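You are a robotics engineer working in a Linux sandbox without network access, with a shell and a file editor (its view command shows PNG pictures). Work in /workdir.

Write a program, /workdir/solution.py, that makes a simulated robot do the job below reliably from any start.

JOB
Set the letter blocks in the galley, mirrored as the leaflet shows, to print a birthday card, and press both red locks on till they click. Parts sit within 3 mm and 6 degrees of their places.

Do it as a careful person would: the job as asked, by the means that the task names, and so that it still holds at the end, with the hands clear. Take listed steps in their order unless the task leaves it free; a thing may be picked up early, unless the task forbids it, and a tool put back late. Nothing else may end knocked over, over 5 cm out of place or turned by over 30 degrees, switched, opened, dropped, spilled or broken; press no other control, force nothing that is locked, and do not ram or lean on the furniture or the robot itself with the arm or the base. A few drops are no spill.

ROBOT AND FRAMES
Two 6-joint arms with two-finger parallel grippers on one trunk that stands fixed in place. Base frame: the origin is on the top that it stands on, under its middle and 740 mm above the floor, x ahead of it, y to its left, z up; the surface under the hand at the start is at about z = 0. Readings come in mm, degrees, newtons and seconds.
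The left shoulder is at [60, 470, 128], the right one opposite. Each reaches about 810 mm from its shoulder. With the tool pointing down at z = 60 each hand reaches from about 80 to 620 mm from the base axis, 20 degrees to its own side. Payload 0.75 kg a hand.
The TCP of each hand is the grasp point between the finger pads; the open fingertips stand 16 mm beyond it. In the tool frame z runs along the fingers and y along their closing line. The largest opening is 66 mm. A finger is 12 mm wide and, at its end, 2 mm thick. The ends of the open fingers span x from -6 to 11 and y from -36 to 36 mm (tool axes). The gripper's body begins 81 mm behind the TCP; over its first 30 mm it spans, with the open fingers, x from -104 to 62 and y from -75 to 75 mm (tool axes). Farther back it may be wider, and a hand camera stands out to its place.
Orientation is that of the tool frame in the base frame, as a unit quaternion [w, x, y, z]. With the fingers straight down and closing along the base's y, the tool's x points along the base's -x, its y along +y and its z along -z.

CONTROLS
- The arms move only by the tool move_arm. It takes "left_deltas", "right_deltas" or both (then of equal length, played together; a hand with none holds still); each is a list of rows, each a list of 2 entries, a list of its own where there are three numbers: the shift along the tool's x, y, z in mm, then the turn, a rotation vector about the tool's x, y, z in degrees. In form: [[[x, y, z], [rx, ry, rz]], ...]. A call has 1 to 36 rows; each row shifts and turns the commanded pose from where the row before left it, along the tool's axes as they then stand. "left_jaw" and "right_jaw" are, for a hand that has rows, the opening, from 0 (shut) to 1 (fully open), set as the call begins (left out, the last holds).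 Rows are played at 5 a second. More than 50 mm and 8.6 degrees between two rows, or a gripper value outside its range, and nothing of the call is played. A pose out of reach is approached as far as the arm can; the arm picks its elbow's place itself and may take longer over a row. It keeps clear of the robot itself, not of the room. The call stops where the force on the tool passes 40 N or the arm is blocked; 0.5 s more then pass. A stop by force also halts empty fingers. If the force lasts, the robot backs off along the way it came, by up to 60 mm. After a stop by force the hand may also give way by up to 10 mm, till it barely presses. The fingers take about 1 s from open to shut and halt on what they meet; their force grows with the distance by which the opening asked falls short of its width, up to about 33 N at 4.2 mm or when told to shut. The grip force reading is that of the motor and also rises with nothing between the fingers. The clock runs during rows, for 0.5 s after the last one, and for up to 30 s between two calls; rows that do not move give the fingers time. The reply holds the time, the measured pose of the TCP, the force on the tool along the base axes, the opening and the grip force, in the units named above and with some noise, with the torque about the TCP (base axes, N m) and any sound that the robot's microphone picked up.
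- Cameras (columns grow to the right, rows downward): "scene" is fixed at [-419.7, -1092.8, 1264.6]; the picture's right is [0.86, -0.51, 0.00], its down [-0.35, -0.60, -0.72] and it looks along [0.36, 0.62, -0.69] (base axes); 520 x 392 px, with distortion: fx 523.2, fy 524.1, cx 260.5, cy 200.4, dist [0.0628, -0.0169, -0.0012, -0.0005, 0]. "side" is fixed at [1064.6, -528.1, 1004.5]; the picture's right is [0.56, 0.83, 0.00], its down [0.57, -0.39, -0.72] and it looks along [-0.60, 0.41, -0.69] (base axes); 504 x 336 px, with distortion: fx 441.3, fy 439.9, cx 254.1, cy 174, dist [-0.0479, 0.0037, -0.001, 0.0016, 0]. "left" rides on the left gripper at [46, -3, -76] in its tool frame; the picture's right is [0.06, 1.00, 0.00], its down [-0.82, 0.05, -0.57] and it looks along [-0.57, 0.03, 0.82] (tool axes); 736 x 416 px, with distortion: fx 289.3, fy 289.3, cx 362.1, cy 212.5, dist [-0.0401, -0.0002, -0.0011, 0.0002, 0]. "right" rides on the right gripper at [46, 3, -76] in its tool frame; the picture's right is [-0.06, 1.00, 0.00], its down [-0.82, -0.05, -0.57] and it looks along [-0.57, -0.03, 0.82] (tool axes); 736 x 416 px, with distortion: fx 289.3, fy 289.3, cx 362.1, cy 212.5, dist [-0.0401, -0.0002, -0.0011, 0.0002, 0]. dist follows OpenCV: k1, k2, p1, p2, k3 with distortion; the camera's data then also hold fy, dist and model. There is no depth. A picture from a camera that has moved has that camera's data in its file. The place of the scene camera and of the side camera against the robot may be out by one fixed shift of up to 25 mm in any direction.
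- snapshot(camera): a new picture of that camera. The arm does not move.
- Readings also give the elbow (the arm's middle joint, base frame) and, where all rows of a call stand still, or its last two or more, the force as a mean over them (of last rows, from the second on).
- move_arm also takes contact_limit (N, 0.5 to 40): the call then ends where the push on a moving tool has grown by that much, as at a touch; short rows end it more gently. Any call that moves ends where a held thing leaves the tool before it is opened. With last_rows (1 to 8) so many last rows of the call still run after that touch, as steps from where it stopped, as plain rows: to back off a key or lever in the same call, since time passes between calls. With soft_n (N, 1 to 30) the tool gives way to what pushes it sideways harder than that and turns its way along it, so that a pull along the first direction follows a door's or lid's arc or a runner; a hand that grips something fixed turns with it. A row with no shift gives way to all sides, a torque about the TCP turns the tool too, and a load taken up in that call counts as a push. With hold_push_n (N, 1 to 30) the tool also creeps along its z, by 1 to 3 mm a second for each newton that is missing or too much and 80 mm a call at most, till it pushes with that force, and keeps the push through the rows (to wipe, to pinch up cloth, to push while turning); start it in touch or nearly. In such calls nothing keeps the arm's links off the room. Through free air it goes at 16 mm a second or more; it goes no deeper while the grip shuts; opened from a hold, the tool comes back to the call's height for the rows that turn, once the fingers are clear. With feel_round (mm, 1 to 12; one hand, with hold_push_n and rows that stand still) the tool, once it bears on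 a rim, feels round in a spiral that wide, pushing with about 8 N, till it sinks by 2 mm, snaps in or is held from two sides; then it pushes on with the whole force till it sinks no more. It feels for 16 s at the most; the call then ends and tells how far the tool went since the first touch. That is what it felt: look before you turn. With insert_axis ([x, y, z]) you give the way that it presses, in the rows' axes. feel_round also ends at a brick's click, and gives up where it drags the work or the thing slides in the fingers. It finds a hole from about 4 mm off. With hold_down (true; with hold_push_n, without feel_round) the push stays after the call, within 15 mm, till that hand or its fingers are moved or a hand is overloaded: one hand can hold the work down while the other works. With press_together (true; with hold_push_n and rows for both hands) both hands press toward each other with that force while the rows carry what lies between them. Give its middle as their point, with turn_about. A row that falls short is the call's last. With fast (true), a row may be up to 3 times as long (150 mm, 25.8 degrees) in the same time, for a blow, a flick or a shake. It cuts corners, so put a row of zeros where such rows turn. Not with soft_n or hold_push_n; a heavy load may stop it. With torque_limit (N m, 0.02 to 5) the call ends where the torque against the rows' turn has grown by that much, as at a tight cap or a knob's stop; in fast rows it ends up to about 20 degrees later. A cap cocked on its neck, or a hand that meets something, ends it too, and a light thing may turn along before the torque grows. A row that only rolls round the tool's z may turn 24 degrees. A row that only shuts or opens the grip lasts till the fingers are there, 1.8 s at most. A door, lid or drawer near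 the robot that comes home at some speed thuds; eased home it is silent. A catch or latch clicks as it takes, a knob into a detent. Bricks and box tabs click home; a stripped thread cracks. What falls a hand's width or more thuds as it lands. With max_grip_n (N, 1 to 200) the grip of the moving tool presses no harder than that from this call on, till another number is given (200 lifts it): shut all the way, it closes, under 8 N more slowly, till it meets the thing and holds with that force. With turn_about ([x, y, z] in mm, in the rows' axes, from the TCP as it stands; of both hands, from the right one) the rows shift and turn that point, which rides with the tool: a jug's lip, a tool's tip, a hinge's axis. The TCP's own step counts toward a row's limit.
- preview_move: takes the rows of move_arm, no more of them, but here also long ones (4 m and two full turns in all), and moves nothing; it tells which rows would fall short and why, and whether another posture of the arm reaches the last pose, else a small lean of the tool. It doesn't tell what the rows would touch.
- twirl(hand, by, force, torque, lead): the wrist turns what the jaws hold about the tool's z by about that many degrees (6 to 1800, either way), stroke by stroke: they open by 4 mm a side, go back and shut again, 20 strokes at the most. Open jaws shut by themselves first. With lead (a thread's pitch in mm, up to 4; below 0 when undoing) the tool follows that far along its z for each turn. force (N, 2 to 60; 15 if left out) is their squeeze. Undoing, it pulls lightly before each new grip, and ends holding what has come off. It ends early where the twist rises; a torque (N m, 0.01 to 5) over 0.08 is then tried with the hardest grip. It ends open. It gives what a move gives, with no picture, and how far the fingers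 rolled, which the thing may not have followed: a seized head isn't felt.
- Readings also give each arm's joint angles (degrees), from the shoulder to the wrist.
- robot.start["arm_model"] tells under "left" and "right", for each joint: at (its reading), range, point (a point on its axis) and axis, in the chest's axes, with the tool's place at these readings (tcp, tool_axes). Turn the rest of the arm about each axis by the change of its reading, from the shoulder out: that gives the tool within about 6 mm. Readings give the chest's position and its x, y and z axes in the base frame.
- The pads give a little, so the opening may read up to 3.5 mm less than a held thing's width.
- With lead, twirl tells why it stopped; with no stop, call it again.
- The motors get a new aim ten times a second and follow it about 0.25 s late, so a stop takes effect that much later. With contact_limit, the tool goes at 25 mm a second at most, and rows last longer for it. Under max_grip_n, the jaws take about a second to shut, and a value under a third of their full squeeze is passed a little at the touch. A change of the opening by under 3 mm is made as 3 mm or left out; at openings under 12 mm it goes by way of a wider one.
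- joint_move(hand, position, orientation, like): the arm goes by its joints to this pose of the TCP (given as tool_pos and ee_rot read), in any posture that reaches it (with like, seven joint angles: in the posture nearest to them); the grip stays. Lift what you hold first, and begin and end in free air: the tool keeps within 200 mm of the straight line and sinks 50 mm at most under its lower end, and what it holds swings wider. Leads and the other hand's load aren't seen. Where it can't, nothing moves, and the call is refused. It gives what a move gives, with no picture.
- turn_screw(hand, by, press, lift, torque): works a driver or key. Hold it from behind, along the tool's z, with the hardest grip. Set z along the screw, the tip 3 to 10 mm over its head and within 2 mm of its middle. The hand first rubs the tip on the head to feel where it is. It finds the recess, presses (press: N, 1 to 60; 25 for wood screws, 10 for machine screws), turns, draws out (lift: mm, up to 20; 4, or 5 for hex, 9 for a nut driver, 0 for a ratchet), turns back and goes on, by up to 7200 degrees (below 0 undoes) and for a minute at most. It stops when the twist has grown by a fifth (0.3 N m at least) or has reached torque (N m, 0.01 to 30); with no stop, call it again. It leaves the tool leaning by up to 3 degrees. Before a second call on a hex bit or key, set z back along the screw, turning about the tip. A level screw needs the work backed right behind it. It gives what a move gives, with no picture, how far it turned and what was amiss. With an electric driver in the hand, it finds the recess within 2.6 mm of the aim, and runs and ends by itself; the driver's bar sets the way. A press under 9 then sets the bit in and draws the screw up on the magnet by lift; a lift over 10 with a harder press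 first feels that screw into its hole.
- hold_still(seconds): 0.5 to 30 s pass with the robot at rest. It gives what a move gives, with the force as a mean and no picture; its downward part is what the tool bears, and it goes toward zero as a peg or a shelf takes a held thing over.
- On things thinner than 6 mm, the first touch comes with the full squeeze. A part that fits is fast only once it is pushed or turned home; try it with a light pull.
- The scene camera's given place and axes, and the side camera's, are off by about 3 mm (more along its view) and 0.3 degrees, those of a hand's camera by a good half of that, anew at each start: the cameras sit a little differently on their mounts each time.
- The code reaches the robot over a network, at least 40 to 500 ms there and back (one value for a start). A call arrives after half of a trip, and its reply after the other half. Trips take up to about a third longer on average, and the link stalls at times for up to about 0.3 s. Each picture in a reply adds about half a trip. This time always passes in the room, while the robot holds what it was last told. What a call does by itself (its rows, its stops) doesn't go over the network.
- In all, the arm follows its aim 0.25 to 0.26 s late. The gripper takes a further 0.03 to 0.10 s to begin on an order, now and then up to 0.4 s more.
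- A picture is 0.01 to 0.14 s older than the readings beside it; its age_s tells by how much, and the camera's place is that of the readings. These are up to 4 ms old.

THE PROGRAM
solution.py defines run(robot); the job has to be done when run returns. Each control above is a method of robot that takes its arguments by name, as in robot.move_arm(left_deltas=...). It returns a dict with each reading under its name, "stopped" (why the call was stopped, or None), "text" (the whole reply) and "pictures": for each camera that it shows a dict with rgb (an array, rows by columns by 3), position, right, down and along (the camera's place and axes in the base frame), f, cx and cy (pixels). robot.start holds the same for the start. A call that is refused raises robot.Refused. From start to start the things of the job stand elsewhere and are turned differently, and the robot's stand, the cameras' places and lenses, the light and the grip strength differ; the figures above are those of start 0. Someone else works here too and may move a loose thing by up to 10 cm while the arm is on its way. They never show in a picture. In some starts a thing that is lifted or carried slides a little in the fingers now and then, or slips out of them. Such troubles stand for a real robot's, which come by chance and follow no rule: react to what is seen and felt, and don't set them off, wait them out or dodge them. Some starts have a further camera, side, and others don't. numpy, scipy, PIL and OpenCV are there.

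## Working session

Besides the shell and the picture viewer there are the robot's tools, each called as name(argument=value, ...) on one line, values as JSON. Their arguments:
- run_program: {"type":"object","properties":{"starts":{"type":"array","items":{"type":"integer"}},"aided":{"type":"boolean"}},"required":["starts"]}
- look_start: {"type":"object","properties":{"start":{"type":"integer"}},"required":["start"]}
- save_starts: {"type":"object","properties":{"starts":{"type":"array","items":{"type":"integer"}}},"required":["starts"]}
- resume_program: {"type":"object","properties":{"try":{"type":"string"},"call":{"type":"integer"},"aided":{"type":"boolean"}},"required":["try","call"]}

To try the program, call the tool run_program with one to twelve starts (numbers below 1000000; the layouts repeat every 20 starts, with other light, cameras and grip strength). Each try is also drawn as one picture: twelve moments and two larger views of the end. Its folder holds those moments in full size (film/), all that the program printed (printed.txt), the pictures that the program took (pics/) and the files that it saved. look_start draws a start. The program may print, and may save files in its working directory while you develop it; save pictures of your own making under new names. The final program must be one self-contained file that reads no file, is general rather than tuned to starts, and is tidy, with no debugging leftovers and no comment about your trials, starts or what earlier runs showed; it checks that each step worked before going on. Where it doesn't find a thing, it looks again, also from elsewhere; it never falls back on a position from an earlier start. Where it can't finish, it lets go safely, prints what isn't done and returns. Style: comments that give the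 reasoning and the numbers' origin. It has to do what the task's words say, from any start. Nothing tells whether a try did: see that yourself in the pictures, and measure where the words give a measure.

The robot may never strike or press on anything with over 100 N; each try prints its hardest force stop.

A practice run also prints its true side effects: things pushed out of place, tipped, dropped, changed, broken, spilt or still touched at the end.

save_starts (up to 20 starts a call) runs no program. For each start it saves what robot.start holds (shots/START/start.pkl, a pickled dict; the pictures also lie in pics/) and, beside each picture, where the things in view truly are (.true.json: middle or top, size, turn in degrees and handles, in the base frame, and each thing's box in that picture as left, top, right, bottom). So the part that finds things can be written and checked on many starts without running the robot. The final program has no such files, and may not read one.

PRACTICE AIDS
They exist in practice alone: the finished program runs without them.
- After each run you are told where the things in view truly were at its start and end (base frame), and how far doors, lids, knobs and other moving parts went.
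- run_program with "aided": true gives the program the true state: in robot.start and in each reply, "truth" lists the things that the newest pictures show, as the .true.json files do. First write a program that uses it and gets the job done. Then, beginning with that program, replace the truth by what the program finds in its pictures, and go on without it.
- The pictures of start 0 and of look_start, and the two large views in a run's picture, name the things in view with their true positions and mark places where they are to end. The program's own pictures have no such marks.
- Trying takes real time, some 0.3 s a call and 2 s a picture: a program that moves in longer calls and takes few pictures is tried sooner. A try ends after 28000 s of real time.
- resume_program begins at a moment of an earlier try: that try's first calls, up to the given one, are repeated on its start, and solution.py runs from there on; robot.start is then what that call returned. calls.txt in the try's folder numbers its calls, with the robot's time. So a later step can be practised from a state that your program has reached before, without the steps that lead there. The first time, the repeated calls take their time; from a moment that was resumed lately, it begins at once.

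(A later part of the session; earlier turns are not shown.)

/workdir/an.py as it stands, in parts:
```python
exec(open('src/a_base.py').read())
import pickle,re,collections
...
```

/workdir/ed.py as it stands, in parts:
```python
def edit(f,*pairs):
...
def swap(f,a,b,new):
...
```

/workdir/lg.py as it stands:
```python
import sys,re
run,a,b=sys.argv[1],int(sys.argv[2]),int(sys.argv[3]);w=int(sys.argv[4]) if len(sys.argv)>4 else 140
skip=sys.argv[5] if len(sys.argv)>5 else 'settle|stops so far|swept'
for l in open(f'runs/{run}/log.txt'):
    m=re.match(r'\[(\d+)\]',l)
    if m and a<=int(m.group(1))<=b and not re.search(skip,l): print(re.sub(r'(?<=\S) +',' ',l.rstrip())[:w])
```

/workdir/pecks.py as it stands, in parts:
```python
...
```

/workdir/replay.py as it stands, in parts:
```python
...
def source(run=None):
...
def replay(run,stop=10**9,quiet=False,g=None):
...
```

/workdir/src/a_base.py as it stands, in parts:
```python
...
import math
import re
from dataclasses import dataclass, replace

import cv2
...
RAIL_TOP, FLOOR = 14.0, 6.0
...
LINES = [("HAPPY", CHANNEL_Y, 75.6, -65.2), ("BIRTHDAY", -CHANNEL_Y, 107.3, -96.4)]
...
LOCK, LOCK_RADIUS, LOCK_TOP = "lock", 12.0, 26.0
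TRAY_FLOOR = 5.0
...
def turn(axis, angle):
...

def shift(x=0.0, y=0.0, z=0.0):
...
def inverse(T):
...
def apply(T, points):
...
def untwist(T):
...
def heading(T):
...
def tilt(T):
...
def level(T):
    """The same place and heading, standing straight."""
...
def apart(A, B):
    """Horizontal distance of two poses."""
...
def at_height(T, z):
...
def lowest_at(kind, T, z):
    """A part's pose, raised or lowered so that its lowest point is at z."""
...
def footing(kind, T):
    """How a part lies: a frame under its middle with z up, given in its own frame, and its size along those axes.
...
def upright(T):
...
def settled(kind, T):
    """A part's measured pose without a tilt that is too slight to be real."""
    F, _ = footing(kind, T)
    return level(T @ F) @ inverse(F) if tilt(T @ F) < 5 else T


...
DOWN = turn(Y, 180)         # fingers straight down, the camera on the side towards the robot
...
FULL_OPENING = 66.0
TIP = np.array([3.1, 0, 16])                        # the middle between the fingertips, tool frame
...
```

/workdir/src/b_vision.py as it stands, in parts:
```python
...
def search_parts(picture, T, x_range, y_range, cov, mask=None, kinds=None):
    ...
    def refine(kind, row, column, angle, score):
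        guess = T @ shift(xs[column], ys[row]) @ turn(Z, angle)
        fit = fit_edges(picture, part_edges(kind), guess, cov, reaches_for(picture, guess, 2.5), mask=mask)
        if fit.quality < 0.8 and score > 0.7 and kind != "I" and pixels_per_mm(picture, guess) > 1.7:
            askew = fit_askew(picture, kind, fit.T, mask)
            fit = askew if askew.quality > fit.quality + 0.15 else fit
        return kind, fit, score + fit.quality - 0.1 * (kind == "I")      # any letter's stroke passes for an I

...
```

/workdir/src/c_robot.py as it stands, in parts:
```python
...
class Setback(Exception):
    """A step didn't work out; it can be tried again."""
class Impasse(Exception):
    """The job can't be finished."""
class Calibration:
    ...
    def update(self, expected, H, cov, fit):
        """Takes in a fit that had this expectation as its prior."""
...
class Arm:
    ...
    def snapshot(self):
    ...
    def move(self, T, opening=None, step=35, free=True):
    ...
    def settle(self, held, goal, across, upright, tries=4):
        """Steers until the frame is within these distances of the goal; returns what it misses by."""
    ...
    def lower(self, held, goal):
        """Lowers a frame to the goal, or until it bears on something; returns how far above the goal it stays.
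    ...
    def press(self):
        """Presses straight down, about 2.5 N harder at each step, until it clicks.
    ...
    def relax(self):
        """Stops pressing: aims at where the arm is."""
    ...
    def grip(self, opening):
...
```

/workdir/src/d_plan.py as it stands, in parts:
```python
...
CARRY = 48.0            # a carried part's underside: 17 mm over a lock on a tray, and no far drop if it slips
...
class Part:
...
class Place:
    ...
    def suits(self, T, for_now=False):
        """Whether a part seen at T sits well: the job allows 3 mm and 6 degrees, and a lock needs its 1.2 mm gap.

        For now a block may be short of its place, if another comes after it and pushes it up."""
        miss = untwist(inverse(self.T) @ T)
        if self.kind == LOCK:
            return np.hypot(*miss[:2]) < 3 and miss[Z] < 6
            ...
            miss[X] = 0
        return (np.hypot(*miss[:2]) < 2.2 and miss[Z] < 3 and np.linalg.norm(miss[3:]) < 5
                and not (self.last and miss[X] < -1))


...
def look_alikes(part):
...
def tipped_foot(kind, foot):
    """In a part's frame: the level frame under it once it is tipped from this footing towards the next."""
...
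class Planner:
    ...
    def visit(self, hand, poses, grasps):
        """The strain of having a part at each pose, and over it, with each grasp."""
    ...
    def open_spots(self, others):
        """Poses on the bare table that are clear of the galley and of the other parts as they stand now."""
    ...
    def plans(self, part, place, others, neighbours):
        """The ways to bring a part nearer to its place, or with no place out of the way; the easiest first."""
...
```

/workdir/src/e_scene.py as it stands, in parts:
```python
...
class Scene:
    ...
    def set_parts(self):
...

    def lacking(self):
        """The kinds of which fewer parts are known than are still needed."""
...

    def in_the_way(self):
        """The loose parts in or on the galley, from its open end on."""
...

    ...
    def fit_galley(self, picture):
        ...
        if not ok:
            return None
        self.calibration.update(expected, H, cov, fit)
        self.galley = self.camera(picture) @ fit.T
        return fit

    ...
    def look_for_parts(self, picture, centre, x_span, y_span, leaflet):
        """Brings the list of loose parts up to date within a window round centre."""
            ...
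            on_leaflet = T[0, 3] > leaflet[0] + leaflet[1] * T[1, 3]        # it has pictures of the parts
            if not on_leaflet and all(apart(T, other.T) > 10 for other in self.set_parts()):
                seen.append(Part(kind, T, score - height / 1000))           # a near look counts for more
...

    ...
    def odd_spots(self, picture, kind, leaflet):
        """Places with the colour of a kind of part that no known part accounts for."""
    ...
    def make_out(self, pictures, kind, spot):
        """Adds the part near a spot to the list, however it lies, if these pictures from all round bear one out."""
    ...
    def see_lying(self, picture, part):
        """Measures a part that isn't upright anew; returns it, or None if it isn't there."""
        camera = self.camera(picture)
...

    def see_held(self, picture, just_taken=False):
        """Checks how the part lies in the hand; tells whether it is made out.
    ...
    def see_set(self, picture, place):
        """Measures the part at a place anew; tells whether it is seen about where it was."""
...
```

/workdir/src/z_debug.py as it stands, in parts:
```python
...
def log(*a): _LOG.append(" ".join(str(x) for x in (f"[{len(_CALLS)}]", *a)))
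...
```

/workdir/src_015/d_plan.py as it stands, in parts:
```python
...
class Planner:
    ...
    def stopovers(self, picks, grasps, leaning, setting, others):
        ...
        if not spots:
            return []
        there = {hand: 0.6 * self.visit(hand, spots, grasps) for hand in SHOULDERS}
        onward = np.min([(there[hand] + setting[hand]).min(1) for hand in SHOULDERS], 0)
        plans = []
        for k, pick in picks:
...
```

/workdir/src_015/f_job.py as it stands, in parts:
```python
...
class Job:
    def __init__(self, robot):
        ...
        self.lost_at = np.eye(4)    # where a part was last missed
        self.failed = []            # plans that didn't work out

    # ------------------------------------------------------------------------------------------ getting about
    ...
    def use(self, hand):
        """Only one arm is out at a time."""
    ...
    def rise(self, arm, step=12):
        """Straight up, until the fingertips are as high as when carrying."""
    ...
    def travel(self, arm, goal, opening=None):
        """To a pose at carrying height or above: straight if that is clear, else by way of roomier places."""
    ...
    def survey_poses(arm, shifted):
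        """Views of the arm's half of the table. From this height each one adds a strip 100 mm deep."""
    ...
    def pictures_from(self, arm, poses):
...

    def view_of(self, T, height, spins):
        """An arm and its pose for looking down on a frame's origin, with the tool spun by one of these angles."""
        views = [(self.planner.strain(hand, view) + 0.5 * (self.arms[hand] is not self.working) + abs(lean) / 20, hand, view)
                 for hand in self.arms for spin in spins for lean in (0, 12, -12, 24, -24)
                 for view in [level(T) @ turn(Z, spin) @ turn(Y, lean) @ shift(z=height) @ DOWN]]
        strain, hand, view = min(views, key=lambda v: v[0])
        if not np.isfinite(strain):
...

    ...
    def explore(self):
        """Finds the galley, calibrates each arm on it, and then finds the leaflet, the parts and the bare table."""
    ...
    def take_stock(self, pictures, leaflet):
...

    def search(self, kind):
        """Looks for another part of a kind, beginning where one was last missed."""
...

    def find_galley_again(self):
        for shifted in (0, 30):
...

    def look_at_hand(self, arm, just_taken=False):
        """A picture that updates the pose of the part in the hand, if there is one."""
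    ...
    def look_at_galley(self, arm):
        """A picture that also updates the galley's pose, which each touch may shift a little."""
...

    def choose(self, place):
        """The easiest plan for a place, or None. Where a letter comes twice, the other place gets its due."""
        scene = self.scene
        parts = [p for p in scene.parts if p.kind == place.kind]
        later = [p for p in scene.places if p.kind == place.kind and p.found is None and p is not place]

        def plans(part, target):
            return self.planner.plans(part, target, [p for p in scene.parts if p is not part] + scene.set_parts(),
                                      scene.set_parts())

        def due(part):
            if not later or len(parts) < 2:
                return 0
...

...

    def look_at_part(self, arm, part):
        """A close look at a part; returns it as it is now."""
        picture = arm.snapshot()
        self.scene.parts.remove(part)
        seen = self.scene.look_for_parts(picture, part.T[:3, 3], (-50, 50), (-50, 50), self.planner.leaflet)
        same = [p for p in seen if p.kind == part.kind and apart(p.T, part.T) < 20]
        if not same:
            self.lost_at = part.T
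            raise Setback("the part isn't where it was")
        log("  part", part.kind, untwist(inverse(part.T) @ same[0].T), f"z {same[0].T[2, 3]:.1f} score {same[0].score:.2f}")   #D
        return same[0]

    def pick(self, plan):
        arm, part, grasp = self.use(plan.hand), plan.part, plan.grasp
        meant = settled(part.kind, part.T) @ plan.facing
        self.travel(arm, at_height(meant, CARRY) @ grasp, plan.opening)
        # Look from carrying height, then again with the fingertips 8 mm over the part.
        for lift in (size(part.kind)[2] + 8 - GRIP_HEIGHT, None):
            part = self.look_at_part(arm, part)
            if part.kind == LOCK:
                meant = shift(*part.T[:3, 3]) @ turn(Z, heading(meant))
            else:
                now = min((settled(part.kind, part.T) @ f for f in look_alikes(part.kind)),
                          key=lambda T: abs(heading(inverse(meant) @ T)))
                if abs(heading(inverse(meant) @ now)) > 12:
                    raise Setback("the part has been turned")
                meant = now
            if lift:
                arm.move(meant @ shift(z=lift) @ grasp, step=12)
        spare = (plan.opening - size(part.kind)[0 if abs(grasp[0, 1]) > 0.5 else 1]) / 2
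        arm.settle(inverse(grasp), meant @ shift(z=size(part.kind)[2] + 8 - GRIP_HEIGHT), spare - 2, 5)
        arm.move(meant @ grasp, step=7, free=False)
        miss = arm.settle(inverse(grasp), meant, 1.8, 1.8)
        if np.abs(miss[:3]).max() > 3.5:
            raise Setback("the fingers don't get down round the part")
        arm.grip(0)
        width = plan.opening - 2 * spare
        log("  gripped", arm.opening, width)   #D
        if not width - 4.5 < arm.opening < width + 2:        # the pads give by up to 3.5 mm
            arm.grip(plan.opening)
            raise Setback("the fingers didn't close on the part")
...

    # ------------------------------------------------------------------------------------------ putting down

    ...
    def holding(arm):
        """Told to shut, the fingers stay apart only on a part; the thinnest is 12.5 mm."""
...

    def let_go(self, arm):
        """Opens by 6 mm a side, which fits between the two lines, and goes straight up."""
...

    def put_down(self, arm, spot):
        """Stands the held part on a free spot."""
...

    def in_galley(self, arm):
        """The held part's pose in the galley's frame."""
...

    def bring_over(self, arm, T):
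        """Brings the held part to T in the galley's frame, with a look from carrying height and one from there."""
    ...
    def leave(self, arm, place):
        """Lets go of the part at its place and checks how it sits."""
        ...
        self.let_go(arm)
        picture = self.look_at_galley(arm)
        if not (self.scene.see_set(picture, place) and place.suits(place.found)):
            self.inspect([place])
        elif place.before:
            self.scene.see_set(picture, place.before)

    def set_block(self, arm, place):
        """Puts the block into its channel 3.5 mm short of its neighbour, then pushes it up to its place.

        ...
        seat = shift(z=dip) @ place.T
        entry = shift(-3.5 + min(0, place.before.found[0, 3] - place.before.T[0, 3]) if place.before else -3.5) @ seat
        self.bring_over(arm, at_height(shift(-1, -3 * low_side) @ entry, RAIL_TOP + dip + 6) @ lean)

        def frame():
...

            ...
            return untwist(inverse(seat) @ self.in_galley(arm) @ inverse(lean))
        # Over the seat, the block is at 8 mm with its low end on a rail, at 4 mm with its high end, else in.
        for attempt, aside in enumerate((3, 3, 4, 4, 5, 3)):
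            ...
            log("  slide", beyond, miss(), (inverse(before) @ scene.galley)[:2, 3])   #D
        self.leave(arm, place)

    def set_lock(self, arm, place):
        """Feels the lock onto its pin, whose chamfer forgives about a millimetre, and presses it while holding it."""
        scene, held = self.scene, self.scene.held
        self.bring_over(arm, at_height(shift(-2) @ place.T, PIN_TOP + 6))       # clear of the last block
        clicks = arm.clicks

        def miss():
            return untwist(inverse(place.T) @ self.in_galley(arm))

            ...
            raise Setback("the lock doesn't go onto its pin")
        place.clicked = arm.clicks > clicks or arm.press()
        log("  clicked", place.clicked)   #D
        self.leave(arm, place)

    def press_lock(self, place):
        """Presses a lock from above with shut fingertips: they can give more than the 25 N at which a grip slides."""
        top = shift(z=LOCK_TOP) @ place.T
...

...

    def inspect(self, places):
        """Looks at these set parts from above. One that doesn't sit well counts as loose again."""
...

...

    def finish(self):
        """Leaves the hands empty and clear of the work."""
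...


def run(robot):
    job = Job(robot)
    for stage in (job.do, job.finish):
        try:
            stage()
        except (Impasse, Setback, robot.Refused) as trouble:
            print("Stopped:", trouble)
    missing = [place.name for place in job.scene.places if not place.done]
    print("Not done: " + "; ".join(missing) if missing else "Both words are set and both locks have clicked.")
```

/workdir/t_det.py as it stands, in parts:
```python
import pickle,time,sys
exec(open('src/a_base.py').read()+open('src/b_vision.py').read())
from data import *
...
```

```bash
cd /workdir && cat > p.py <<'EOF'
from ed import *
edit('f_job.py','''        self.failed = []            # plans that didn't work out
''','''        self.dropped = None         # the kind of a part that has slipped out and hasn't been looked for
        self.failed = []            # plans that didn't work out
''',
'''    def view_of(self, T, height, spins):
        """An arm and its pose for looking down on a frame's origin, with the tool spun by one of these angles."""
        views = [(self.planner.strain(hand, view) + 0.5 * (self.arms[hand] is not self.working) + abs(lean) / 20, hand, view)
                 for hand in self.arms for spin in spins for lean in (0, 12, -12, 24, -24)
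                 for view in [level(T) @ turn(Z, spin) @ turn(Y, lean) @ shift(z=height) @ DOWN]]
''','''    def view_of(self, T, height, spins, best_lean=0):
        """An arm and its pose for looking down on a frame's origin, with the tool spun by one of these angles."""
        views = [(self.planner.strain(hand, view) + 0.5 * (self.arms[hand] is not self.working) + abs(lean - best_lean) / 20,
                  hand, view) for hand in self.arms for spin in spins for lean in (0, 12, -12, 24, -24)
                 for view in [level(T) @ turn(Z, spin) @ turn(Y, lean) @ shift(z=height) @ DOWN]]
''')
swap('f_job.py','    def search(self, kind):','    def find_galley_again','''    def examine(self, kind, spot):
        """Looks at something unexplained from all round and at a slant, as a lying block has its letter on a side."""
        pictures = []
        for spin in (0, 90, 180, 270):
            with suppress(Setback):
                arm, view = self.view_of(shift(*spot, 10), 75, (spin, spin - 30, spin + 30), best_lean=-24)
                pictures += self.pictures_from(arm, [view])
        known = len(self.scene.parts)
        for picture in pictures:
            self.scene.look_for_parts(picture, (*spot, TRAY_FLOOR / 2), (-40, 40), (-40, 40), self.planner.leaflet)
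        log("  examine", kind, spot, len(pictures), len(self.scene.parts) - known)   #D
        if len(pictures) > 1 and len(self.scene.parts) <= known:
            self.scene.make_out(pictures, kind, spot)

    def search(self, kind):
        """Looks for another part of a kind, beginning where one was last missed; tells whether one is found."""
        def count():
            return sum(p.kind == kind for p in self.scene.parts)
        known, near = count(), self.lost_at
        for shifted in (0, 30, -20):
            examined = []
            for arm in sorted(self.arms.values(), key=lambda arm: -arm.side * near[1, 3]):
                for view in sorted(self.survey_poses(arm, shifted), key=lambda view: apart(view, near)):
                    pictures = self.pictures_from(self.use(arm.hand), [view])
                    self.take_stock(pictures, self.planner.leaflet)
                    for spot in self.scene.odd_spots(pictures[0], kind, self.planner.leaflet):
                        if count() <= known and all(np.linalg.norm(spot - old) > 30 for old in examined):
                            examined.append(spot)
                            self.examine(kind, spot)
                    if count() > known:
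                        return True
        return False

''')
swap('f_job.py','    def choose(self, place):','        def plans(part, target):','''    def choose(self, place):
        """The easiest plan for a place, or None. Where a letter comes twice, the other place gets its due.

        Loose parts in the galley come out first; only the last of them may go straight to the place."""
        scene = self.scene
        in_the_way = scene.in_the_way()
        parts = in_the_way[:1] or [p for p in scene.parts if p.kind == place.kind]
        later = [p for p in scene.places if p.kind == place.kind and p.found is None and p is not place]
        if in_the_way and [p.kind for p in in_the_way] != [place.kind]:
            place = None

''')
swap('f_job.py','    def look_at_part(self, arm, part):','    # ------------------------------------------------------------------------------------------ putting down','''    def look_at_part(self, arm, part):
        """A close look at a part; returns it as it is now."""
        picture = arm.snapshot()
        self.scene.parts.remove(part)
        if upright(part.T):
            seen = self.scene.look_for_parts(picture, part.T[:3, 3], (-50, 50), (-50, 50), self.planner.leaflet)
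        else:
            seen = self.scene.see_lying(picture, part)
        same = [p for p in seen if p in self.scene.parts and p.kind == part.kind and apart(p.T, part.T) < 20]
        if not same:
            self.lost_at = part.T
            raise Setback("the part isn't where it was")
        log("  part", part.kind, untwist(inverse(part.T) @ same[0].T), f"z {same[0].T[2, 3]:.1f} score {same[0].score:.2f}")   #D
        return same[0]

    def pick(self, plan):
        arm, part, grasp = self.use(plan.hand), plan.part, plan.grasp
        foot, extent = footing(part.kind, part.T)
        meant = settled(part.kind, part.T) @ plan.facing @ foot
        hover = shift(z=extent[Z] + 8 - apply(grasp, TIP)[Z])
        self.travel(arm, at_height(meant, CARRY) @ grasp, plan.opening)
        # Look from carrying height, then again with the fingertips 8 mm over the part.
        for again in (True, False):
            part = self.look_at_part(arm, part)
            foot, _ = footing(part.kind, part.T)
            if part.kind == LOCK and abs(foot[Z, Z]) > 0.5:       # on end it is the same all round
                part.T = part.T @ turn(Z, foot[Z, Z] * heading(inverse(part.T @ foot) @ meant))
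            now = min((settled(part.kind, part.T) @ f @ foot for f in look_alikes(part)),
                      key=lambda T: abs(heading(inverse(meant) @ T)))
            if abs(heading(inverse(meant) @ now)) > 12:
                raise Setback("the part has been turned")
            meant = now
            if again:
                arm.move(hover @ meant @ grasp, step=12)
        width = extent[X if abs(grasp[X, Y]) > 0.5 else Y]
        arm.settle(inverse(grasp), hover @ meant, (plan.opening - width) / 2 - 2, 5)
        arm.move(meant @ grasp, step=7, free=False)
        miss = arm.settle(inverse(grasp), meant, 1.8, 1.8)
        if np.abs(miss[:3]).max() > 3.5:
            raise Setback("the fingers don't get down round the part")
        arm.grip(0)
        log("  gripped", arm.opening, width)   #D
        if not width - 4.5 < arm.opening < width + 2:        # the pads give by up to 3.5 mm
            arm.grip(plan.opening)
            raise Setback("the fingers didn't close on the part")
        self.scene.parts.remove(part)
        self.taken_from = level(meant)
        # The pads centre the part and square it up; what is left is how it sits between them.
        held = inverse(arm.tool) @ meant
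        pitch = untwist(held @ grasp)[3 + Y]
        held = shift(held[X, 3], 0, held[Z, 3]) @ turn(Y, pitch) @ shift(*-inverse(grasp)[:3, 3]) @ inverse(grasp)
        self.scene.held = Part(part.kind, held @ inverse(foot))
        self.rise(arm)
        if upright(part.T):
            self.look_at_hand(arm, just_taken=True)
        log("  in hand", untwist(grasp @ self.scene.held.T @ foot))   #D
        return arm

''')
swap('f_job.py','    def put_down(self, arm, spot):','    def in_galley(self, arm):','''    def held_footing(self, arm):
        return footing(self.scene.held.kind, arm.tool @ self.scene.held.T)[0]

    def put_down(self, arm, spot, tipped=False):
        """Puts the held part on a free spot, as it is or tipped onto its next face."""
        held, foot = self.scene.held, self.held_footing(arm)
        if tipped:
            foot = tipped_foot(held.kind, foot)
        self.travel(arm, at_height(spot, CARRY) @ inverse(held.T @ foot))
        if not self.holding(arm):
            raise Setback("the part has slipped")
        if not tipped and upright(arm.tool @ held.T):
            self.scene.see_held(arm.snapshot())
        arm.move(shift(z=12) @ spot @ inverse(held.T @ foot), step=12)
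        arm.lower(held.T @ foot, shift(z=-8) @ spot)
        self.leave_loose(arm)

    def leave_loose(self, arm):
        held, foot = self.scene.held, self.held_footing(arm)
        self.scene.parts.append(Part(held.kind, at_height(level(arm.tool @ held.T @ foot), 0) @ inverse(foot)))
        self.let_go(arm)

''')
swap('f_job.py','        picture = self.look_at_galley(arm)\n        if not (self.scene.see_set','    def set_block(','''        picture = self.look_at_galley(arm)
        if not (self.scene.see_set(picture, place) and place.suits(place.found, for_now=True)):
            self.scene.unset(self.inspect([place], for_now=True))
        elif place.before:
            self.scene.see_set(picture, place.before)

''')
swap('f_job.py','        # Over the seat, the block is at 8 mm','    def set_lock(','''
        def steer(x, y, z, step):
            arm.steer(frame(), scene.galley @ shift(x, y * low_side, z) @ seat, free=False, step=step)

        def inside():
            return miss()[Z] < 3 and abs(miss()[Y]) < 1.5
        # Over the seat, the block is at 8 mm with its low end on a rail, at 4 mm with its high end, else in.
        for attempt, aside in enumerate((3, 3, 4, 4, 5, 3)):
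            if attempt % 2 == 0 or miss()[Z] > 7:
                over = scene.galley @ shift(short, -aside * low_side) @ seat
                if arm.settle(frame(), at_height(over, RAIL_TOP + dip + 4), 1.5, 2.5)[Z] > 6:
                    raise Setback("something is in the block's way")
                arm.lower(frame(), shift(z=3) @ over)
                log("  dipped", aside, low_side, miss())   #D
            for beyond in (0.5, 2, 3.5, 5, 6.5, 8.5):       # bearing down lightly, or it drags the galley along
                if not 3 < miss()[Z] < 7 or miss()[Y] * low_side > 0.8:
                    break
                steer(short, beyond, miss()[Z] - 3, step=3)
                log("  swept", beyond, miss())   #D
            if 3 < miss()[Z] < 7:
                arm.lower(frame(), scene.galley @ shift(short, low_side, 1) @ seat)
            arm.relax()
            self.look_at_galley(arm)
            log("  peck", miss())   #D
            if not inside():
                continue
            before = scene.galley
            for beyond in (1, 2, 3.5, 5, 7, 9, 11):         # just off the floor, where it slides easily
                if miss()[X] > -0.3 or (inverse(before) @ scene.galley)[X, 3] > 1.2:    # there, or pushing the galley
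                    break
                steer(beyond, 0, 2, step=2)
                self.look_at_galley(arm)
                log("  slide", beyond, miss(), (inverse(before) @ scene.galley)[:2, 3])   #D
            if miss()[Z] > 2.5:
                arm.lower(frame(), scene.galley @ shift(miss()[X], 0.5 * low_side, 1) @ seat)
                log("  sunk", miss())   #D
            if inside():
                return self.leave(arm, place)
        raise Setback("the block doesn't go into its channel")

''')
edit('f_job.py','''        entry = shift(-3.5 + min(0, place.before.found[0, 3] - place.before.T[0, 3]) if place.before else -3.5) @ seat
        self.bring_over(arm, at_height(shift(-1, -3 * low_side) @ entry, RAIL_TOP + dip + 6) @ lean)
''','''        short = -3.5 + (min(0, place.before.found[X, 3] - place.before.T[X, 3]) if place.before else 0)
        self.bring_over(arm, at_height(shift(short - 1, -3 * low_side) @ seat, RAIL_TOP + dip + 6) @ lean)
''',
'''"""Feels the lock onto its pin, whose chamfer forgives about a millimetre, and presses it while holding it."""''','''"""Feels the lock onto its pin, whose chamfer forgives about a millimetre."""''',
'''        clicks = arm.clicks

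        def miss():
            return untwist(inverse(place.T)''','''        clicks = arm.clicks

        def miss():
            return untwist(inverse(place.T)''',
'''        place.clicked = arm.clicks > clicks or arm.press()
        log("  clicked", place.clicked)   #D
        self.leave(arm, place)
''','''        try:
            self.leave(arm, place)
        finally:
            place.clicked = arm.clicks > clicks
''',
'''        """Presses a lock from above with shut fingertips: they can give more than the 25 N at which a grip slides."""''',
'''        """Presses a lock from above with shut fingertips: a grip would slide at 25 N, and could pull it off again."""''',
'''        place.clicked = arm.clicks > clicks or arm.press()
        log("  clicked from above", place.clicked)   #D
        self.rise(arm)
        self.inspect([place])
''','''        if arm.clicks == clicks:
            arm.press()
        self.rise(arm)
        place.clicked = arm.clicks > clicks
        log("  clicked", place.clicked)   #D
        if not place.clicked:
            self.scene.unset(self.inspect([place]))
''')
swap('f_job.py','    def inspect(self, places):','    def finish(self):','''    def inspect(self, places, for_now=False):
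        """Looks at these set parts from above, in up to three ways; returns those that aren't seen to sit well."""
        scene, unsure = self.scene, list(places)
        for height, spins in ((120, (90, 270)), (90, (0, 180)), (150, (45, 135, 225, 315))):
            for _, y, _, _ in LINES:
                line = [p for p in unsure if p.T[Y, 3] == y]
                if line:
                    arm, view = self.view_of(scene.galley @ shift(np.mean([p.T[X, 3] for p in line]), y), height, spins)
                    self.travel(arm, view, FULL_OPENING)
                    picture = self.look_at_galley(arm)
                    unsure = [p for p in unsure
                              if not (p in line and scene.see_set(picture, p) and p.suits(p.found, for_now))]
        return unsure

    def advance(self, place):
        """One step towards filling a place."""
        if self.dropped:            # it may have fallen into the galley
            kind, self.dropped = self.dropped, None
            self.search(kind)
        if place.found is not None:
            return self.press_lock(place)
        plan = self.choose(place)
        if plan is None:
            if not self.search(place.kind):
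                raise Impasse(f"no part for {place.name} is to be seen within reach")
            return
        log("==", place.name, plan.hand, f"cost {plan.cost:.2f} lean {180 - tilt(plan.grasp):.0f} open {plan.opening:.0f}", plan.part.kind, plan.part.T[:3, 3], "" if plan.stopover is None else plan.stopover[:2, 3], "tipped" * plan.tipped)   #D
        self.failed.append(plan)
        arm = self.pick(plan)
        if plan.stopover is not None:
            self.put_down(arm, plan.stopover, plan.tipped)
        else:
            (self.set_lock if place.kind == LOCK else self.set_block)(arm, place)
        self.failed.pop()

    def free_hand(self):
        """After a setback: puts what is held on a free spot, else where it came from, else right here."""
        arm, scene = self.working, self.scene
        if scene.held and self.holding(arm):
            spots = self.planner.open_spots(scene.parts) + [self.taken_from]
            strain = self.planner.visit(arm.hand, spots, [inverse(scene.held.T @ self.held_footing(arm))])[:, 0]
            strain[-1] = 10
            with suppress(Setback):
                self.put_down(arm, spots[strain.argmin()])
        if scene.held and self.holding(arm):
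            frame = scene.held.T @ self.held_footing(arm)
            arm.lower(frame, at_height(level(arm.tool @ frame), -8))
            self.leave_loose(arm)
        if scene.held:
            self.lost_at, self.dropped, scene.held = arm.tool, scene.held.kind, None
        if arm:
            self.rise(arm)

    def do(self):
        """Works through the places in order; returns those that don't look right at the end."""
        self.explore()
        scene = self.scene
        steps = dict.fromkeys(scene.places + [None], 0)
        blocks_checked = False
        while True:
            place = next((p for p in scene.places if not p.done), None)
            steps[place] += 1
            if steps[place] > 20:
                raise Impasse("it has been tried often enough")
            try:
                if scene.galley_lost:
                    self.find_galley_again()
                elif place is None:
                    return self.inspect(scene.places)
                elif place.kind == LOCK and not blocks_checked:     # before the locks shut them in
                    scene.unset(self.inspect([p for p in scene.places if p.kind != LOCK]))
                    blocks_checked = True
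                else:
                    blocks_checked = place.kind == LOCK
                    self.advance(place)
            except Setback as setback:
                log("SETBACK", setback)   #D
                self.free_hand()

''')
swap('f_job.py','def run(robot):',None,'''def run(robot):
    job, doubtful = Job(robot), []
    try:
        doubtful = job.do()
    except (Impasse, Setback, robot.Refused) as trouble:
        print("Stopped:", trouble)
    try:
        job.finish()
    except (Setback, robot.Refused) as trouble:
        print("The hand isn't parked:", trouble)
    missing = [place.name for place in job.scene.places if not place.done or place in doubtful]
    print("Not done: " + "; ".join(missing) if missing else "Both words are set and both locks have clicked.")
''')
edit('a_base.py','import re\n','import re\nfrom contextlib import suppress\n')
edit('e_scene.py','''        """Measures a part that isn't upright anew; returns it, or None if it isn't there."""''','''        """Measures a part that isn't upright anew and lists it if it is there; returns what is seen."""''',
'''            return None
        self.parts.append(Part(part.kind, camera @ fit.T, part.score))
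        return self.parts[-1]
''','''            return []
        self.parts.append(Part(part.kind, camera @ fit.T, 2.0))
        return self.parts[-1:]
''','all(apart(T, other.T) > 10 for other in self.set_parts())','all(apart(T, other.T) > 15 for other in self.set_parts())',
'''    def in_the_way(self):''','''    def unset(self, places):
        """Counts the parts at these places as loose again, and those after them: they have to make room."""
        for place in self.places:
            if place.found is not None and (place in places or place.before and place.before.found is None):
                log("NOT SET", place.name)   #D
                self.parts.append(Part(place.kind, self.galley @ place.found))
                place.found = None

    def in_the_way(self):''')
swap('e_scene.py','    def lacking(self):','    def unset(self','')
edit('d_plan.py','np.hypot(*miss[:2]) < 2.2 and','np.hypot(*miss[:2]) < 2.4 and')
EOF
python3 p.py && python3 build.py && cat t_plan.py | head -30
```

```text
2013 lines
exec(''.join(open(f'src/{f}.py').read() for f in('a_base','b_vision','c_robot','d_plan')))
from tr import truth
import time
q=np.array([20,50,80,15,70,-120.]);print(joints('left',forward('left',q)))
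for i in range(20):
    T=truth(f'shots/{i}');c=Calibration();G=[t for t in T if 'galley' in t['name']][0];c.place_galley(shift(*G['centre'][:2])@turn(Z,G['yaw']));pl=Planner(c)
    parts=[Part(LOCK if 'line' in t['name'] else t['name'].split()[1].upper(),shift(*t['centre'][:2],t['foot_top_z'][0])@turn(Z,t['yaw'])) for t in T if t is not G]
    pl.leaflet=np.array([max(max(p.T[0,3] for p in parts)+40,apply(c.galley(),[(x,y,0) for x,y in GALLEY_OUTLINE])[:,0].max()+20),0,.57])
    g=inverse(c.galley());S=[]
    for x in range(110,400,25):
        for y in range(-125,126,25):
            u=apply(g,[x,y,0])
            if np.hypot(max(abs(u[0])-124,0),max(abs(u[1])-60,0))>32 and all(np.hypot(p.T[0,3]-x,p.T[1,3]-y)>75 for p in parts):S.append((x,y))
    pl.free_spots=np.array(S);o=[];done=[];t0=time.time()
    for place in list_places():
        P=sorted([p for part in parts if part.kind==place.kind for p in pl.plans(part,place,[x for x in parts if x is not part],done)[:1]],key=lambda p:p.cost)
        if not P:o.append(place.kind+':NONE');continue
        p=P[0];parts.remove(p.part);done.append(Part(place.kind,c.galley()@place.T));o.append(f"{place.kind[0]}{p.hand[0]}{'*' if p.stopover is not None else ''}{p.cost:.1f}/{180-tilt(p.grasp):.0f}")
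    print(i,len(S),' '.join(o),f'{time.time()-t0:.0f}s')
```

```bash
cd /workdir && cat > p.py <<'EOF'
from ed import *
edit('a_base.py','''    """A part's measured pose without a tilt that is too slight to be real."""
    F, _ = footing(kind, T)
    return level(T @ F) @ inverse(F) if tilt(T @ F) < 5 else T''','''    """A part's measured pose without a tilt that is too slight to be real; a lock's outline tells little of its tilt."""
    F, _ = footing(kind, T)
    return level(T @ F) @ inverse(F) if kind == LOCK or tilt(T @ F) < 5 else T''')
edit('b_vision.py','and kind != "I" and pixels_per_mm','and kind not in ("I", LOCK) and pixels_per_mm')
EOF
python3 p.py && python3 build.py && cat > t_plan2.py <<'EOF'
from replay import *
g,job,r=replay('015_start25',stop=73,quiet=True,g={**source(),'log':0} and source())
globals().update({k:v for k,v in g.items() if not k.startswith('__')})
print(len(job.scene.parts),job.planner.leaflet,len(job.planner.free_spots))
import time
for kind,face in (('I',turn(Y,90)),('A',turn(X,90)),('H',turn(X,180)),(LOCK,turn(X,90))):
  for xy in ((462,-376),(300,300),(200,-150)):
    o=[]
    for yaw in range(0,360,60):
        part=Part(kind,lowest_at(kind,shift(*xy)@turn(Z,yaw)@face,0));t=time.time()
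        P=job.planner.plans(part,job.scene.places[0],[],[])
        o.append('NONE' if not P else f"{P[0].hand[0]}{'T' if P[0].tipped else 's'}{P[0].cost:.1f}")
    print(kind,xy,*o,f'{time.time()-t:.1f}s')
EOF
python3 t_plan2.py
```

```text
2013 lines
END End('73 preview_move')
15 [506.55  -0.02   0.57] 63
I (462, -376) rs2.2 rs2.0 rT0.0 rs2.0 rT0.0 rs2.2 1.1s
I (300, 300) lT0.0 lT0.0 lT0.6 lT0.2 lT0.0 lT0.0 0.6s
I (200, -150) rT0.0 rT0.0 rT0.0 rT0.0 rs2.0 rT0.0 0.5s
A (462, -376) rT0.2 rs2.0 rs2.1 rT0.3 rT0.0 rs2.0 1.1s
A (300, 300) lT0.0 lT0.0 lT0.0 lT0.0 ls2.0 lT0.0 0.5s
A (200, -150) rT0.6 rT0.0 rT0.0 rT0.0 rT0.0 rT0.2 0.6s
H (462, -376) rs2.1 rs2.0 rT0.1 rs2.1 rT0.1 rs2.0 1.1s
H (300, 300) lT0.0 lT0.0 lT0.7 lT0.3 lT0.0 lT0.0 0.6s
H (200, -150) rT0.0 rT0.0 rT0.0 rT0.0 rs2.0 rT0.0 0.5s
lock (462, -376) rT0.4 rs2.0 rs2.2 rT0.5 rT0.0 rs2.0 0.6s
lock (300, 300) lT0.0 lT0.0 lT0.0 lT0.0 ls2.0 lT0.0 0.3s
lock (200, -150) rs2.0 rT0.0 rT0.0 rT0.0 rT0.0 rT0.2 0.3s
```

run_program(starts=[23,48])

```text
start 23: the program ran to its end; ended at 1466 s after 1000 calls; force stops 0; side effects: none; picture: runs/016_start23/film.png
truly, at the start (base frame, mm): type galley middle [338.0, -114.0, 10.0], turned -14.0 degrees; letter h block middle [387.0, 197.0, 17.0], turned -164.0 degrees; letter a block middle [362.0, 310.0, 17.0], turned 87.0 degrees; letter p block middle [192.0, -373.0, 12.0], turned 143.0 degrees; letter p block middle [274.0, -298.0, 17.0], turned 59.0 degrees; letter y block middle [318.0, 261.0, 17.0], turned 173.0 degrees; letter b block middle [394.0, -332.0, 17.0], turned -5.0 degrees; letter i block middle [462.0, -376.0, 6.0], turned -40.0 degrees; letter r block middle [244.0, 142.0, 17.0], turned 138.0 degrees; letter t block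 middle [362.0, 129.0, 17.0], turned 95.0 degrees; letter h block middle [292.0, -451.0, 17.0], turned -30.0 degrees; letter d block middle [378.0, -251.0, 17.0], turned 11.0 degrees; letter a block middle [458.0, 136.0, 12.0], turned -137.0 degrees; letter y block middle [339.0, 198.0, 17.0], turned -179.0 degrees; line lock middle [198.0, 82.0, 13.0], turned 134.0 degrees; line lock middle [283.0, -398.0, 18.0], turned -179.0 degrees
truly, at the end (base frame, mm): type galley middle [338.0, -114.0, 10.0], turned -14.0 degrees; letter h block middle [164.0, 9.0, 12.0], turned 28.0 degrees; letter a block middle [380.0, -95.0, 18.0], turned -14.0 degrees; letter p block middle [333.0, -83.0, 18.0], turned -14.0 degrees; letter p block middle [355.0, -89.0, 18.0], turned -14.0 degrees; letter y block middle [261.0, 8.0, 12.0], turned -151.0 degrees; letter b block middle [423.0, -166.0, 18.0], turned -15.0 degrees; letter i block middle [462.0, -376.0, 6.0], turned -40.0 degrees; letter r block middle [244.0, 142.0, 17.0], turned 138.0 degrees; letter t block middle [362.0, 129.0, 17.0], turned 95.0 degrees; letter h block middle [406.0, -102.0, 18.0], turned 166.0 degrees; letter d block middle [378.0, -251.0, 17.0], turned 11.0 degrees; letter a block middle [458.0, 136.0, 12.0], turned -137.0 degrees; letter y block middle [309.0, -77.0, 18.0], turned -15.0 degrees; line lock middle [198.0, 82.0, 13.0], turned 134.0 degrees; line lock middle [283.0, -398.0, 18.0], turned -179.0 degrees
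Stopped: no part for I, letter 2 of BIRTHDAY is to be seen within reach
Not done: I, letter 2 of BIRTHDAY; R, letter 3 of BIRTHDAY; T, letter 4 of BIRTHDAY; H, letter 5 of BIRTHDAY; D, letter 6 of BIRTHDAY; A, letter 7 of BIRTHDAY; Y, letter 8 of BIRTHDAY; the lock of HAPPY; the lock of BIRTHDAY
12 setbacks

start 48: the program ran to its end; ended at 104 s after 71 calls; force stops 0; side effects: none; picture: runs/016_start48/film.png
truly, at the start (base frame, mm): type galley middle [289.0, 60.0, 10.0], turned -170.0 degrees; letter h block middle [408.0, 308.0, 12.0], turned -172.0 degrees; letter a block middle [219.0, 369.0, 17.0], turned 167.0 degrees; letter p block middle [230.0, -295.0, 17.0], turned -23.0 degrees; letter p block middle [302.0, -135.0, 17.0], turned -41.0 degrees; letter y block middle [343.0, 427.0, 17.0], turned -91.0 degrees; letter b block middle [260.0, -360.0, 12.0], turned 108.0 degrees; letter i block middle [397.0, -196.0, 12.0], turned -157.0 degrees; letter r block middle [220.0, 256.0, 17.0], turned 24.0 degrees; letter t block middle [199.0, 202.0, 12.0], turned 89.0 degrees; letter h block middle [336.0, -297.0, 17.0], turned 100.0 degrees; letter d block middle [258.0, -186.0, 17.0], turned 5.0 degrees; letter a block middle [274.0, 359.0, 17.0], turned -33.0 degrees; letter y block middle [408.0, 206.0, 12.0], turned 31.0 degrees; line lock middle [272.0, 464.0, 18.0], turned -128.0 degrees; line lock middle [206.0, -158.0, 18.0], turned 146.0 degrees
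truly, at the end (base frame, mm): type galley middle [289.0, 60.0, 10.0], turned -170.0 degrees; letter h block middle [408.0, 308.0, 12.0], turned -172.0 degrees; letter a block middle [219.0, 369.0, 17.0], turned 167.0 degrees; letter p block middle [230.0, -295.0, 17.0], turned -23.0 degrees; letter p block middle [302.0, -135.0, 17.0], turned -41.0 degrees; letter y block middle [343.0, 427.0, 17.0], turned -91.0 degrees; letter b block middle [260.0, -360.0, 12.0], turned 108.0 degrees; letter i block middle [397.0, -196.0, 12.0], turned -157.0 degrees; letter r block middle [220.0, 256.0, 17.0], turned 24.0 degrees; letter t block middle [199.0, 202.0, 12.0], turned 89.0 degrees; letter h block middle [336.0, -297.0, 17.0], turned 100.0 degrees; letter d block middle [258.0, -186.0, 17.0], turned 5.0 degrees; letter a block middle [274.0, 359.0, 17.0], turned -33.0 degrees; letter y block middle [408.0, 206.0, 12.0], turned 31.0 degrees; line lock middle [272.0, 464.0, 18.0], turned -128.0 degrees; line lock middle [206.0, -158.0, 18.0], turned 146.0 degrees
.layers, line + k * along[:, None]) for k in (-1, 0, 1)) / 3
              ~~~^^^^^^^^^^^^^^^^^^^^^^^^^^^^^^^^^^^^^^^^^^^^^^^^^^^^^^^^^^^^^^^^^^^^^^^^^^^^^^^
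  File "solution.py", line 407, in <genexpr>
    profile = sum(picture.sample(picture.layers, line + k * along[:, None]) for k in (-1, 0, 1)) / 3
                  ~~~~~~~~~~~~~~^^^^^^^^^^^^^^^^^^^^^^^^^^^^^^^^^^^^^^^^^^^
  File "solution.py", line 284, in sample
    return cv2.remap(image, u[..., 0], u[..., 1], cv2.INTER_LINEAR)
           ~~~~~~~~~^^^^^^^^^^^^^^^^^^^^^^^^^^^^^^^^^^^^^^^^^^^^^^^
cv2.error: OpenCV(4.12.0) /io/opencv/modules/imgproc/src/imgwarp.cpp:1703: error: (-215:Assertion failed) !_map1.empty() in function 'remap'


0 setbacks
```

```bash
cd /workdir; python3 pecks.py 016_start23 | cut -c1-170; python3 lg.py 016_start23 0 1000 130 'settle|stops so|swept|galley (l|r)|held|slide|peck|dipped|  set |gripped|in hand' | tail -n +5| head -90
```

```text
016_start23
[78]Hl:  !the galley isn't where it was
[117]Hr: d(4.0 4.8) w(3.1 4.7) w(2.2 4.3) w(0.0 2.5) P(-3.1 0.3 2.5) s(0.4) | -0.7 -0.3 1.1
[150]Al:  !the part isn't where it was
[155]Al:  !the galley isn't where it was
[193]Al:  !the part isn't where it was
[196]Al:  !the part isn't where it was
[200]Ar: d(5.6 5.0) w(2.8 4.2) w(-0.2 3.0) w(0.0 0.8) P(-5.1 0.2 1.3) s(-0.7) s(-0.3) | -0.8 -0.3 0.1
[237]Pr:  !the fingers don't get down round the part
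[249]Pr: d(4.4 4.8) w(1.6 4.1) w(0.3 2.7) P(-3.7 0.5 2.6) s(0.2) | 0.3 -0.2 0.1
[279]Pr:  !the fingers don't get down round the part
[291]Pr:  !the fingers don't get down round the part
[304]Pr: d(4.0 5.5) w(2.9 4.8) w(1.1 4.7) w(-0.3 2.7) P(-4.1 0.1 2.7) s(-0.5) s(-0.4) s(-0.4) s(-0.3) | -0.0 -0.1 0.2
[344]Yl:  !the part isn't where it was
[349]Yl:  !the part isn't where it was
[352]Yl:  !the part isn't where it was
[355]Yl: 
[376]Yl: 
[398]Yr: d(4.5 4.7) w(2.9 4.2) w(-0.3 3.4) w(0.2 2.0) P(-4.1 0.4 2.0) s(-1.4) s(0.3) | -0.3 -0.3 0.5
[434]Br: d(4.1 5.2) w(2.5 5.0) w(-0.2 4.1) w(-0.2 3.7) w(0.6 1.4) P(-6.9 0.7 1.5) s(-0.6) s(-0.4) s(-0.3) | -0.1 -0.1 0.9
[469]Il:  !the part isn't where it was
[78] calibration right [ 0.39 0.39 0.64 2.23 -2.1 2.49 0.32 -0.28 -0.64 0.06 -0.41 1.84 -1.31 0.42 0.19 0.01] [ 339.4 -107.16 -13.
[78] leaflet [494.4 -0.04 0.57] spots 55
[78] parts Y[324. 240. 3.]/173/1.65 A[368. 290. 3.]/86/1.61 H[393. 186. -8.]/15/1.55 A[460. 123. -10.]/-139/1.53 Y[341. 182. -6.]/
[78] == H, letter 1 of HAPPY left cost 3.58 lean 32 open 48 H [393.49 186.32 -8.39]
[83] part H [ 4.17 16.37 -2.85 1.33 -0.11 3.12] z -11.5 score 1.62
[85] part H [ 3.21 0.61 -1.27 -0.65 -1.09 0.41] z -12.8 score 1.61
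[93] SETBACK the galley isn't where it was
[117] galley guess [ 329. -126.] -14.999999999999996 1161 166
[117] == H, letter 1 of HAPPY right cost 0.00 lean 0 open 48 H [ 299.26 -445.67 6.22]
[122] part H [ 3.73 -3.15 1.04 -0.2 -1.05 0.55] z 7.2 score 1.76
[124] part H [-0.32 0.1 0.18 0.04 0.48 -0.03] z 7.4 score 1.63
[146] sunk [-0.12 0.62 0.5 0.05 -0.17 0.27]
[150] == A, letter 2 of HAPPY left cost 2.43 lean 8 open 42 A [368.28 289.94 3.12] [132. -48.]
[155] SETBACK the part isn't where it was
[155] == A, letter 2 of HAPPY left cost 1.22 lean 24 open 48 A [362.22 312.47 0.54]
[158] part A [ 2.77 5.22 -2.05 1.08 -1.26 -0.8 ] z -1.6 score 1.54
[160] part A [ 0.96 -0.61 -0.43 0.12 -0.14 0.27] z -2.0 score 1.57
[168] SETBACK the galley isn't where it was
[193] galley guess [ 335. -111.] -14.999999999999996 1064 125
[193] == A, letter 2 of HAPPY left cost 1.65 lean 32 open 48 A [344.36 283.53 1.26]
[196] SETBACK the part isn't where it was
[196] == A, letter 2 of HAPPY left cost 2.05 lean 8 open 48 A [439.73 112.99 -6.5 ] [132. -48.]
[200] SETBACK the part isn't where it was
[200] == A, letter 2 of HAPPY right cost 0.25 lean 8 open 48 A [368.88 1.4 0. ]
[205] part A [-13.27 -5.3 -0.23 0.05 -0.34 2.9 ] z -0.2 score 1.70
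[207] part A [-0.21 -0.33 -0.53 -0.33 -0.6 0.13] z -0.8 score 1.70
[233] sunk [-0.37 0.13 1.02 -0.43 -0.7 -0.06]
[237] == P, letter 3 of HAPPY right cost 0.59 lean 16 open 48 P [ 197.32 -368.34 0.82]
[240] part P [ 2. -2.64 1.68 0.08 0.08 0.45] z 2.5 score 1.71
[242] part P [-0.11 0.18 -1.2 0.13 -0.47 -0.1 ] z 1.3 score 1.69
[243] STOPPED None ["right hand out of reach, approached as far as the arm can: row 3 (row 3: the arm would meet the robot's body;
[244] STOPPED None ["right hand out of reach, approached as far as the arm can: row 2 (row 2: the arm would meet the robot's body;
[245] STOPPED None ["right hand out of reach, approached as far as the arm can: row 2 (row 2: the arm would meet the robot's body;
[246] STOPPED None ["right hand out of reach, approached as far as the arm can: row 2 (row 2: the arm would meet the robot's body;
[247] STOPPED None ["right hand out of reach, approached as far as the arm can: row 2 (row 2: the arm would meet the robot's body;
[247] SETBACK the fingers don't get down round the part
[249] == P, letter 3 of HAPPY right cost 0.00 lean 0 open 48 P [ 281.88 -293.04 1.48]
[252] part P [ 2.35 6.86 4.02 0.29 -0.74 0.6 ] z 5.4 score 1.75
[254] part P [-0.57 -0.07 0.66 0.12 0.36 0.03] z 6.1 score 1.67
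[279] == P, letter 4 of HAPPY right cost 0.57 lean 8 open 48 P [ 197.21 -365.23 1.28]
[282] part P [ 0.14 0.2 -0.13 0.08 0.29 0.12] z 1.1 score 1.65
[284] part P [-0.11 -0.09 -0.08 -0.02 -0.32 -0.09] z 1.1 score 1.67
[285] STOPPED None ["right hand out of reach, approached as far as the arm can: row 2 (row 2: the arm would meet the robot's body;
[286] STOPPED None ["right hand out of reach, approached as far as the arm can: row 2 (row 2: the arm would meet the robot's body;
[287] STOPPED None ["right hand out of reach, approached as far as the arm can: row 2 (row 2: the arm would meet the robot's body;
[288] STOPPED None ["right hand out of reach, approached as far as the arm can: row 2 (row 2: the arm would meet the robot's body;
[289] STOPPED None ["right hand out of reach, approached as far as the arm can: row 2 (row 2: the arm would meet the robot's body;
[289] SETBACK the fingers don't get down round the part
[291] == P, letter 4 of HAPPY right cost 0.62 lean 16 open 48 P [ 197.12 -365.31 1.07]
[294] part P [ 0.39 -0.24 1.47 -0.24 -0. -0.01] z 2.5 score 1.71
[295] STOPPED None ["right hand out of reach, approached as far as the arm can: row 4 (row 4: the arm would meet the robot's body;
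[296] part P [ 0.24 0.13 -0.53 -0.21 0.07 -0.06] z 2.0 score 1.72
[298] STOPPED None ["right hand out of reach, approached as far as the arm can: row 2 (row 2: the arm would meet the robot's body;
[299] STOPPED None ["right hand out of reach, approached as far as the arm can: row 2 (row 2: the arm would meet the robot's body;
[300] STOPPED None ["right hand out of reach, approached as far as the arm can: row 2 (row 2: the arm would meet the robot's body;
[301] STOPPED None ["right hand out of reach, approached as far as the arm can: row 2 (row 2: the arm would meet the robot's body;
[302] STOPPED None ["right hand out of reach, approached as far as the arm can: row 2 (row 2: the arm would meet the robot's body;
[302] SETBACK the fingers don't get down round the part
[304] == P, letter 4 of HAPPY right cost 0.67 lean 24 open 48 P [ 196.67 -364.85 2. ]
[307] part P [-0.48 -0.58 0.4 0.01 -0.18 0. ] z 2.4 score 1.65
[309] part P [-0.22 0.45 -0.92 -0. 0.03 -0.08] z 1.5 score 1.61
[344] == Y, letter 5 of HAPPY left cost 1.24 lean 16 open 48 Y [303.99 236.27 1.22]
[349] SETBACK the part isn't where it was
[349] == Y, letter 5 of HAPPY left cost 2.26 lean 16 open 48 Y [325.13 173.18 -0.47]
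[352] SETBACK the part isn't where it was
[352] == Y, letter 5 of HAPPY left cost 0.30 lean 16 open 48 Y [323.74 240.32 3.2 ]
[355] SETBACK the part isn't where it was
[355] == Y, letter 5 of HAPPY left cost 3.04 lean 16 open 41 Y [346.97 204.06 -10.44] [132. -48.]
[358] part Y [ 7.14 2.07 14.71 0.21 2.32 -0.95] z 4.6 score 1.74
[360] part Y [-0.43 -0.92 -0.72 0.46 -0.08 0.2 ] z 3.8 score 1.80
[376] == Y, letter 5 of HAPPY left cost 2.01 lean 0 open 41 Y [368.02 260.84 1.78] [264. 16.]
[379] part Y [-0.2 0.71 0.03 0.26 -0.43 -0.15] z 1.8 score 1.75
[381] part Y [-0.03 -1.89 -0.56 -0.25 -0.44 -0.11] z 1.2 score 1.81
[398] == Y, letter 5 of HAPPY right cost 0.00 lean 0 open 48 Y [132.1 -47.35 0. ]
[403] part Y [ 6.11 9.77 -1.02 0.15 0.42 0.77] z -1.0 score 1.73
[405] part Y [-0.11 -0.36 -0.32 -0.11 -0.17 -0.05] z -1.3 score 1.76
[434] == B, letter 1 of BIRTHDAY right cost 0.00 lean 0 open 48 B [ 399.88 -323.2 6.68]
[437] part B [-1.69 5.15 1.29 0.09 0.43 0.47] z 8.0 score 1.71
[439] part B [ 0.39 -0.29 -0.16 0.06 -0.02 0.06] z 7.8 score 1.55
[469] == I, letter 2 of BIRTHDAY left cost 2.00 lean 0 open 48 I [361.56 293.51 -5.42] [132. -48.]
[474] SETBACK the part isn't where it was
[490] examine I [297.66 107.04] 4 0
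[503] examine I [319.66 141.04] 4 0
[516] examine I [373.66 77.04] 4 0
[532] examine I [408.52 95.72] 4 0
[545] examine I [426.52 131.72] 4 0
[561] examine I [246.78 82.1 ] 4 0
[574] examine I [268.78 116.1 ] 4 0
[613] examine I [ 464.96 -358.72] 4 0
[613] lying I 608 658 [ 456.61 -360.61 8.9 ] [-1. 0. -0.] -1.26935293560362
```

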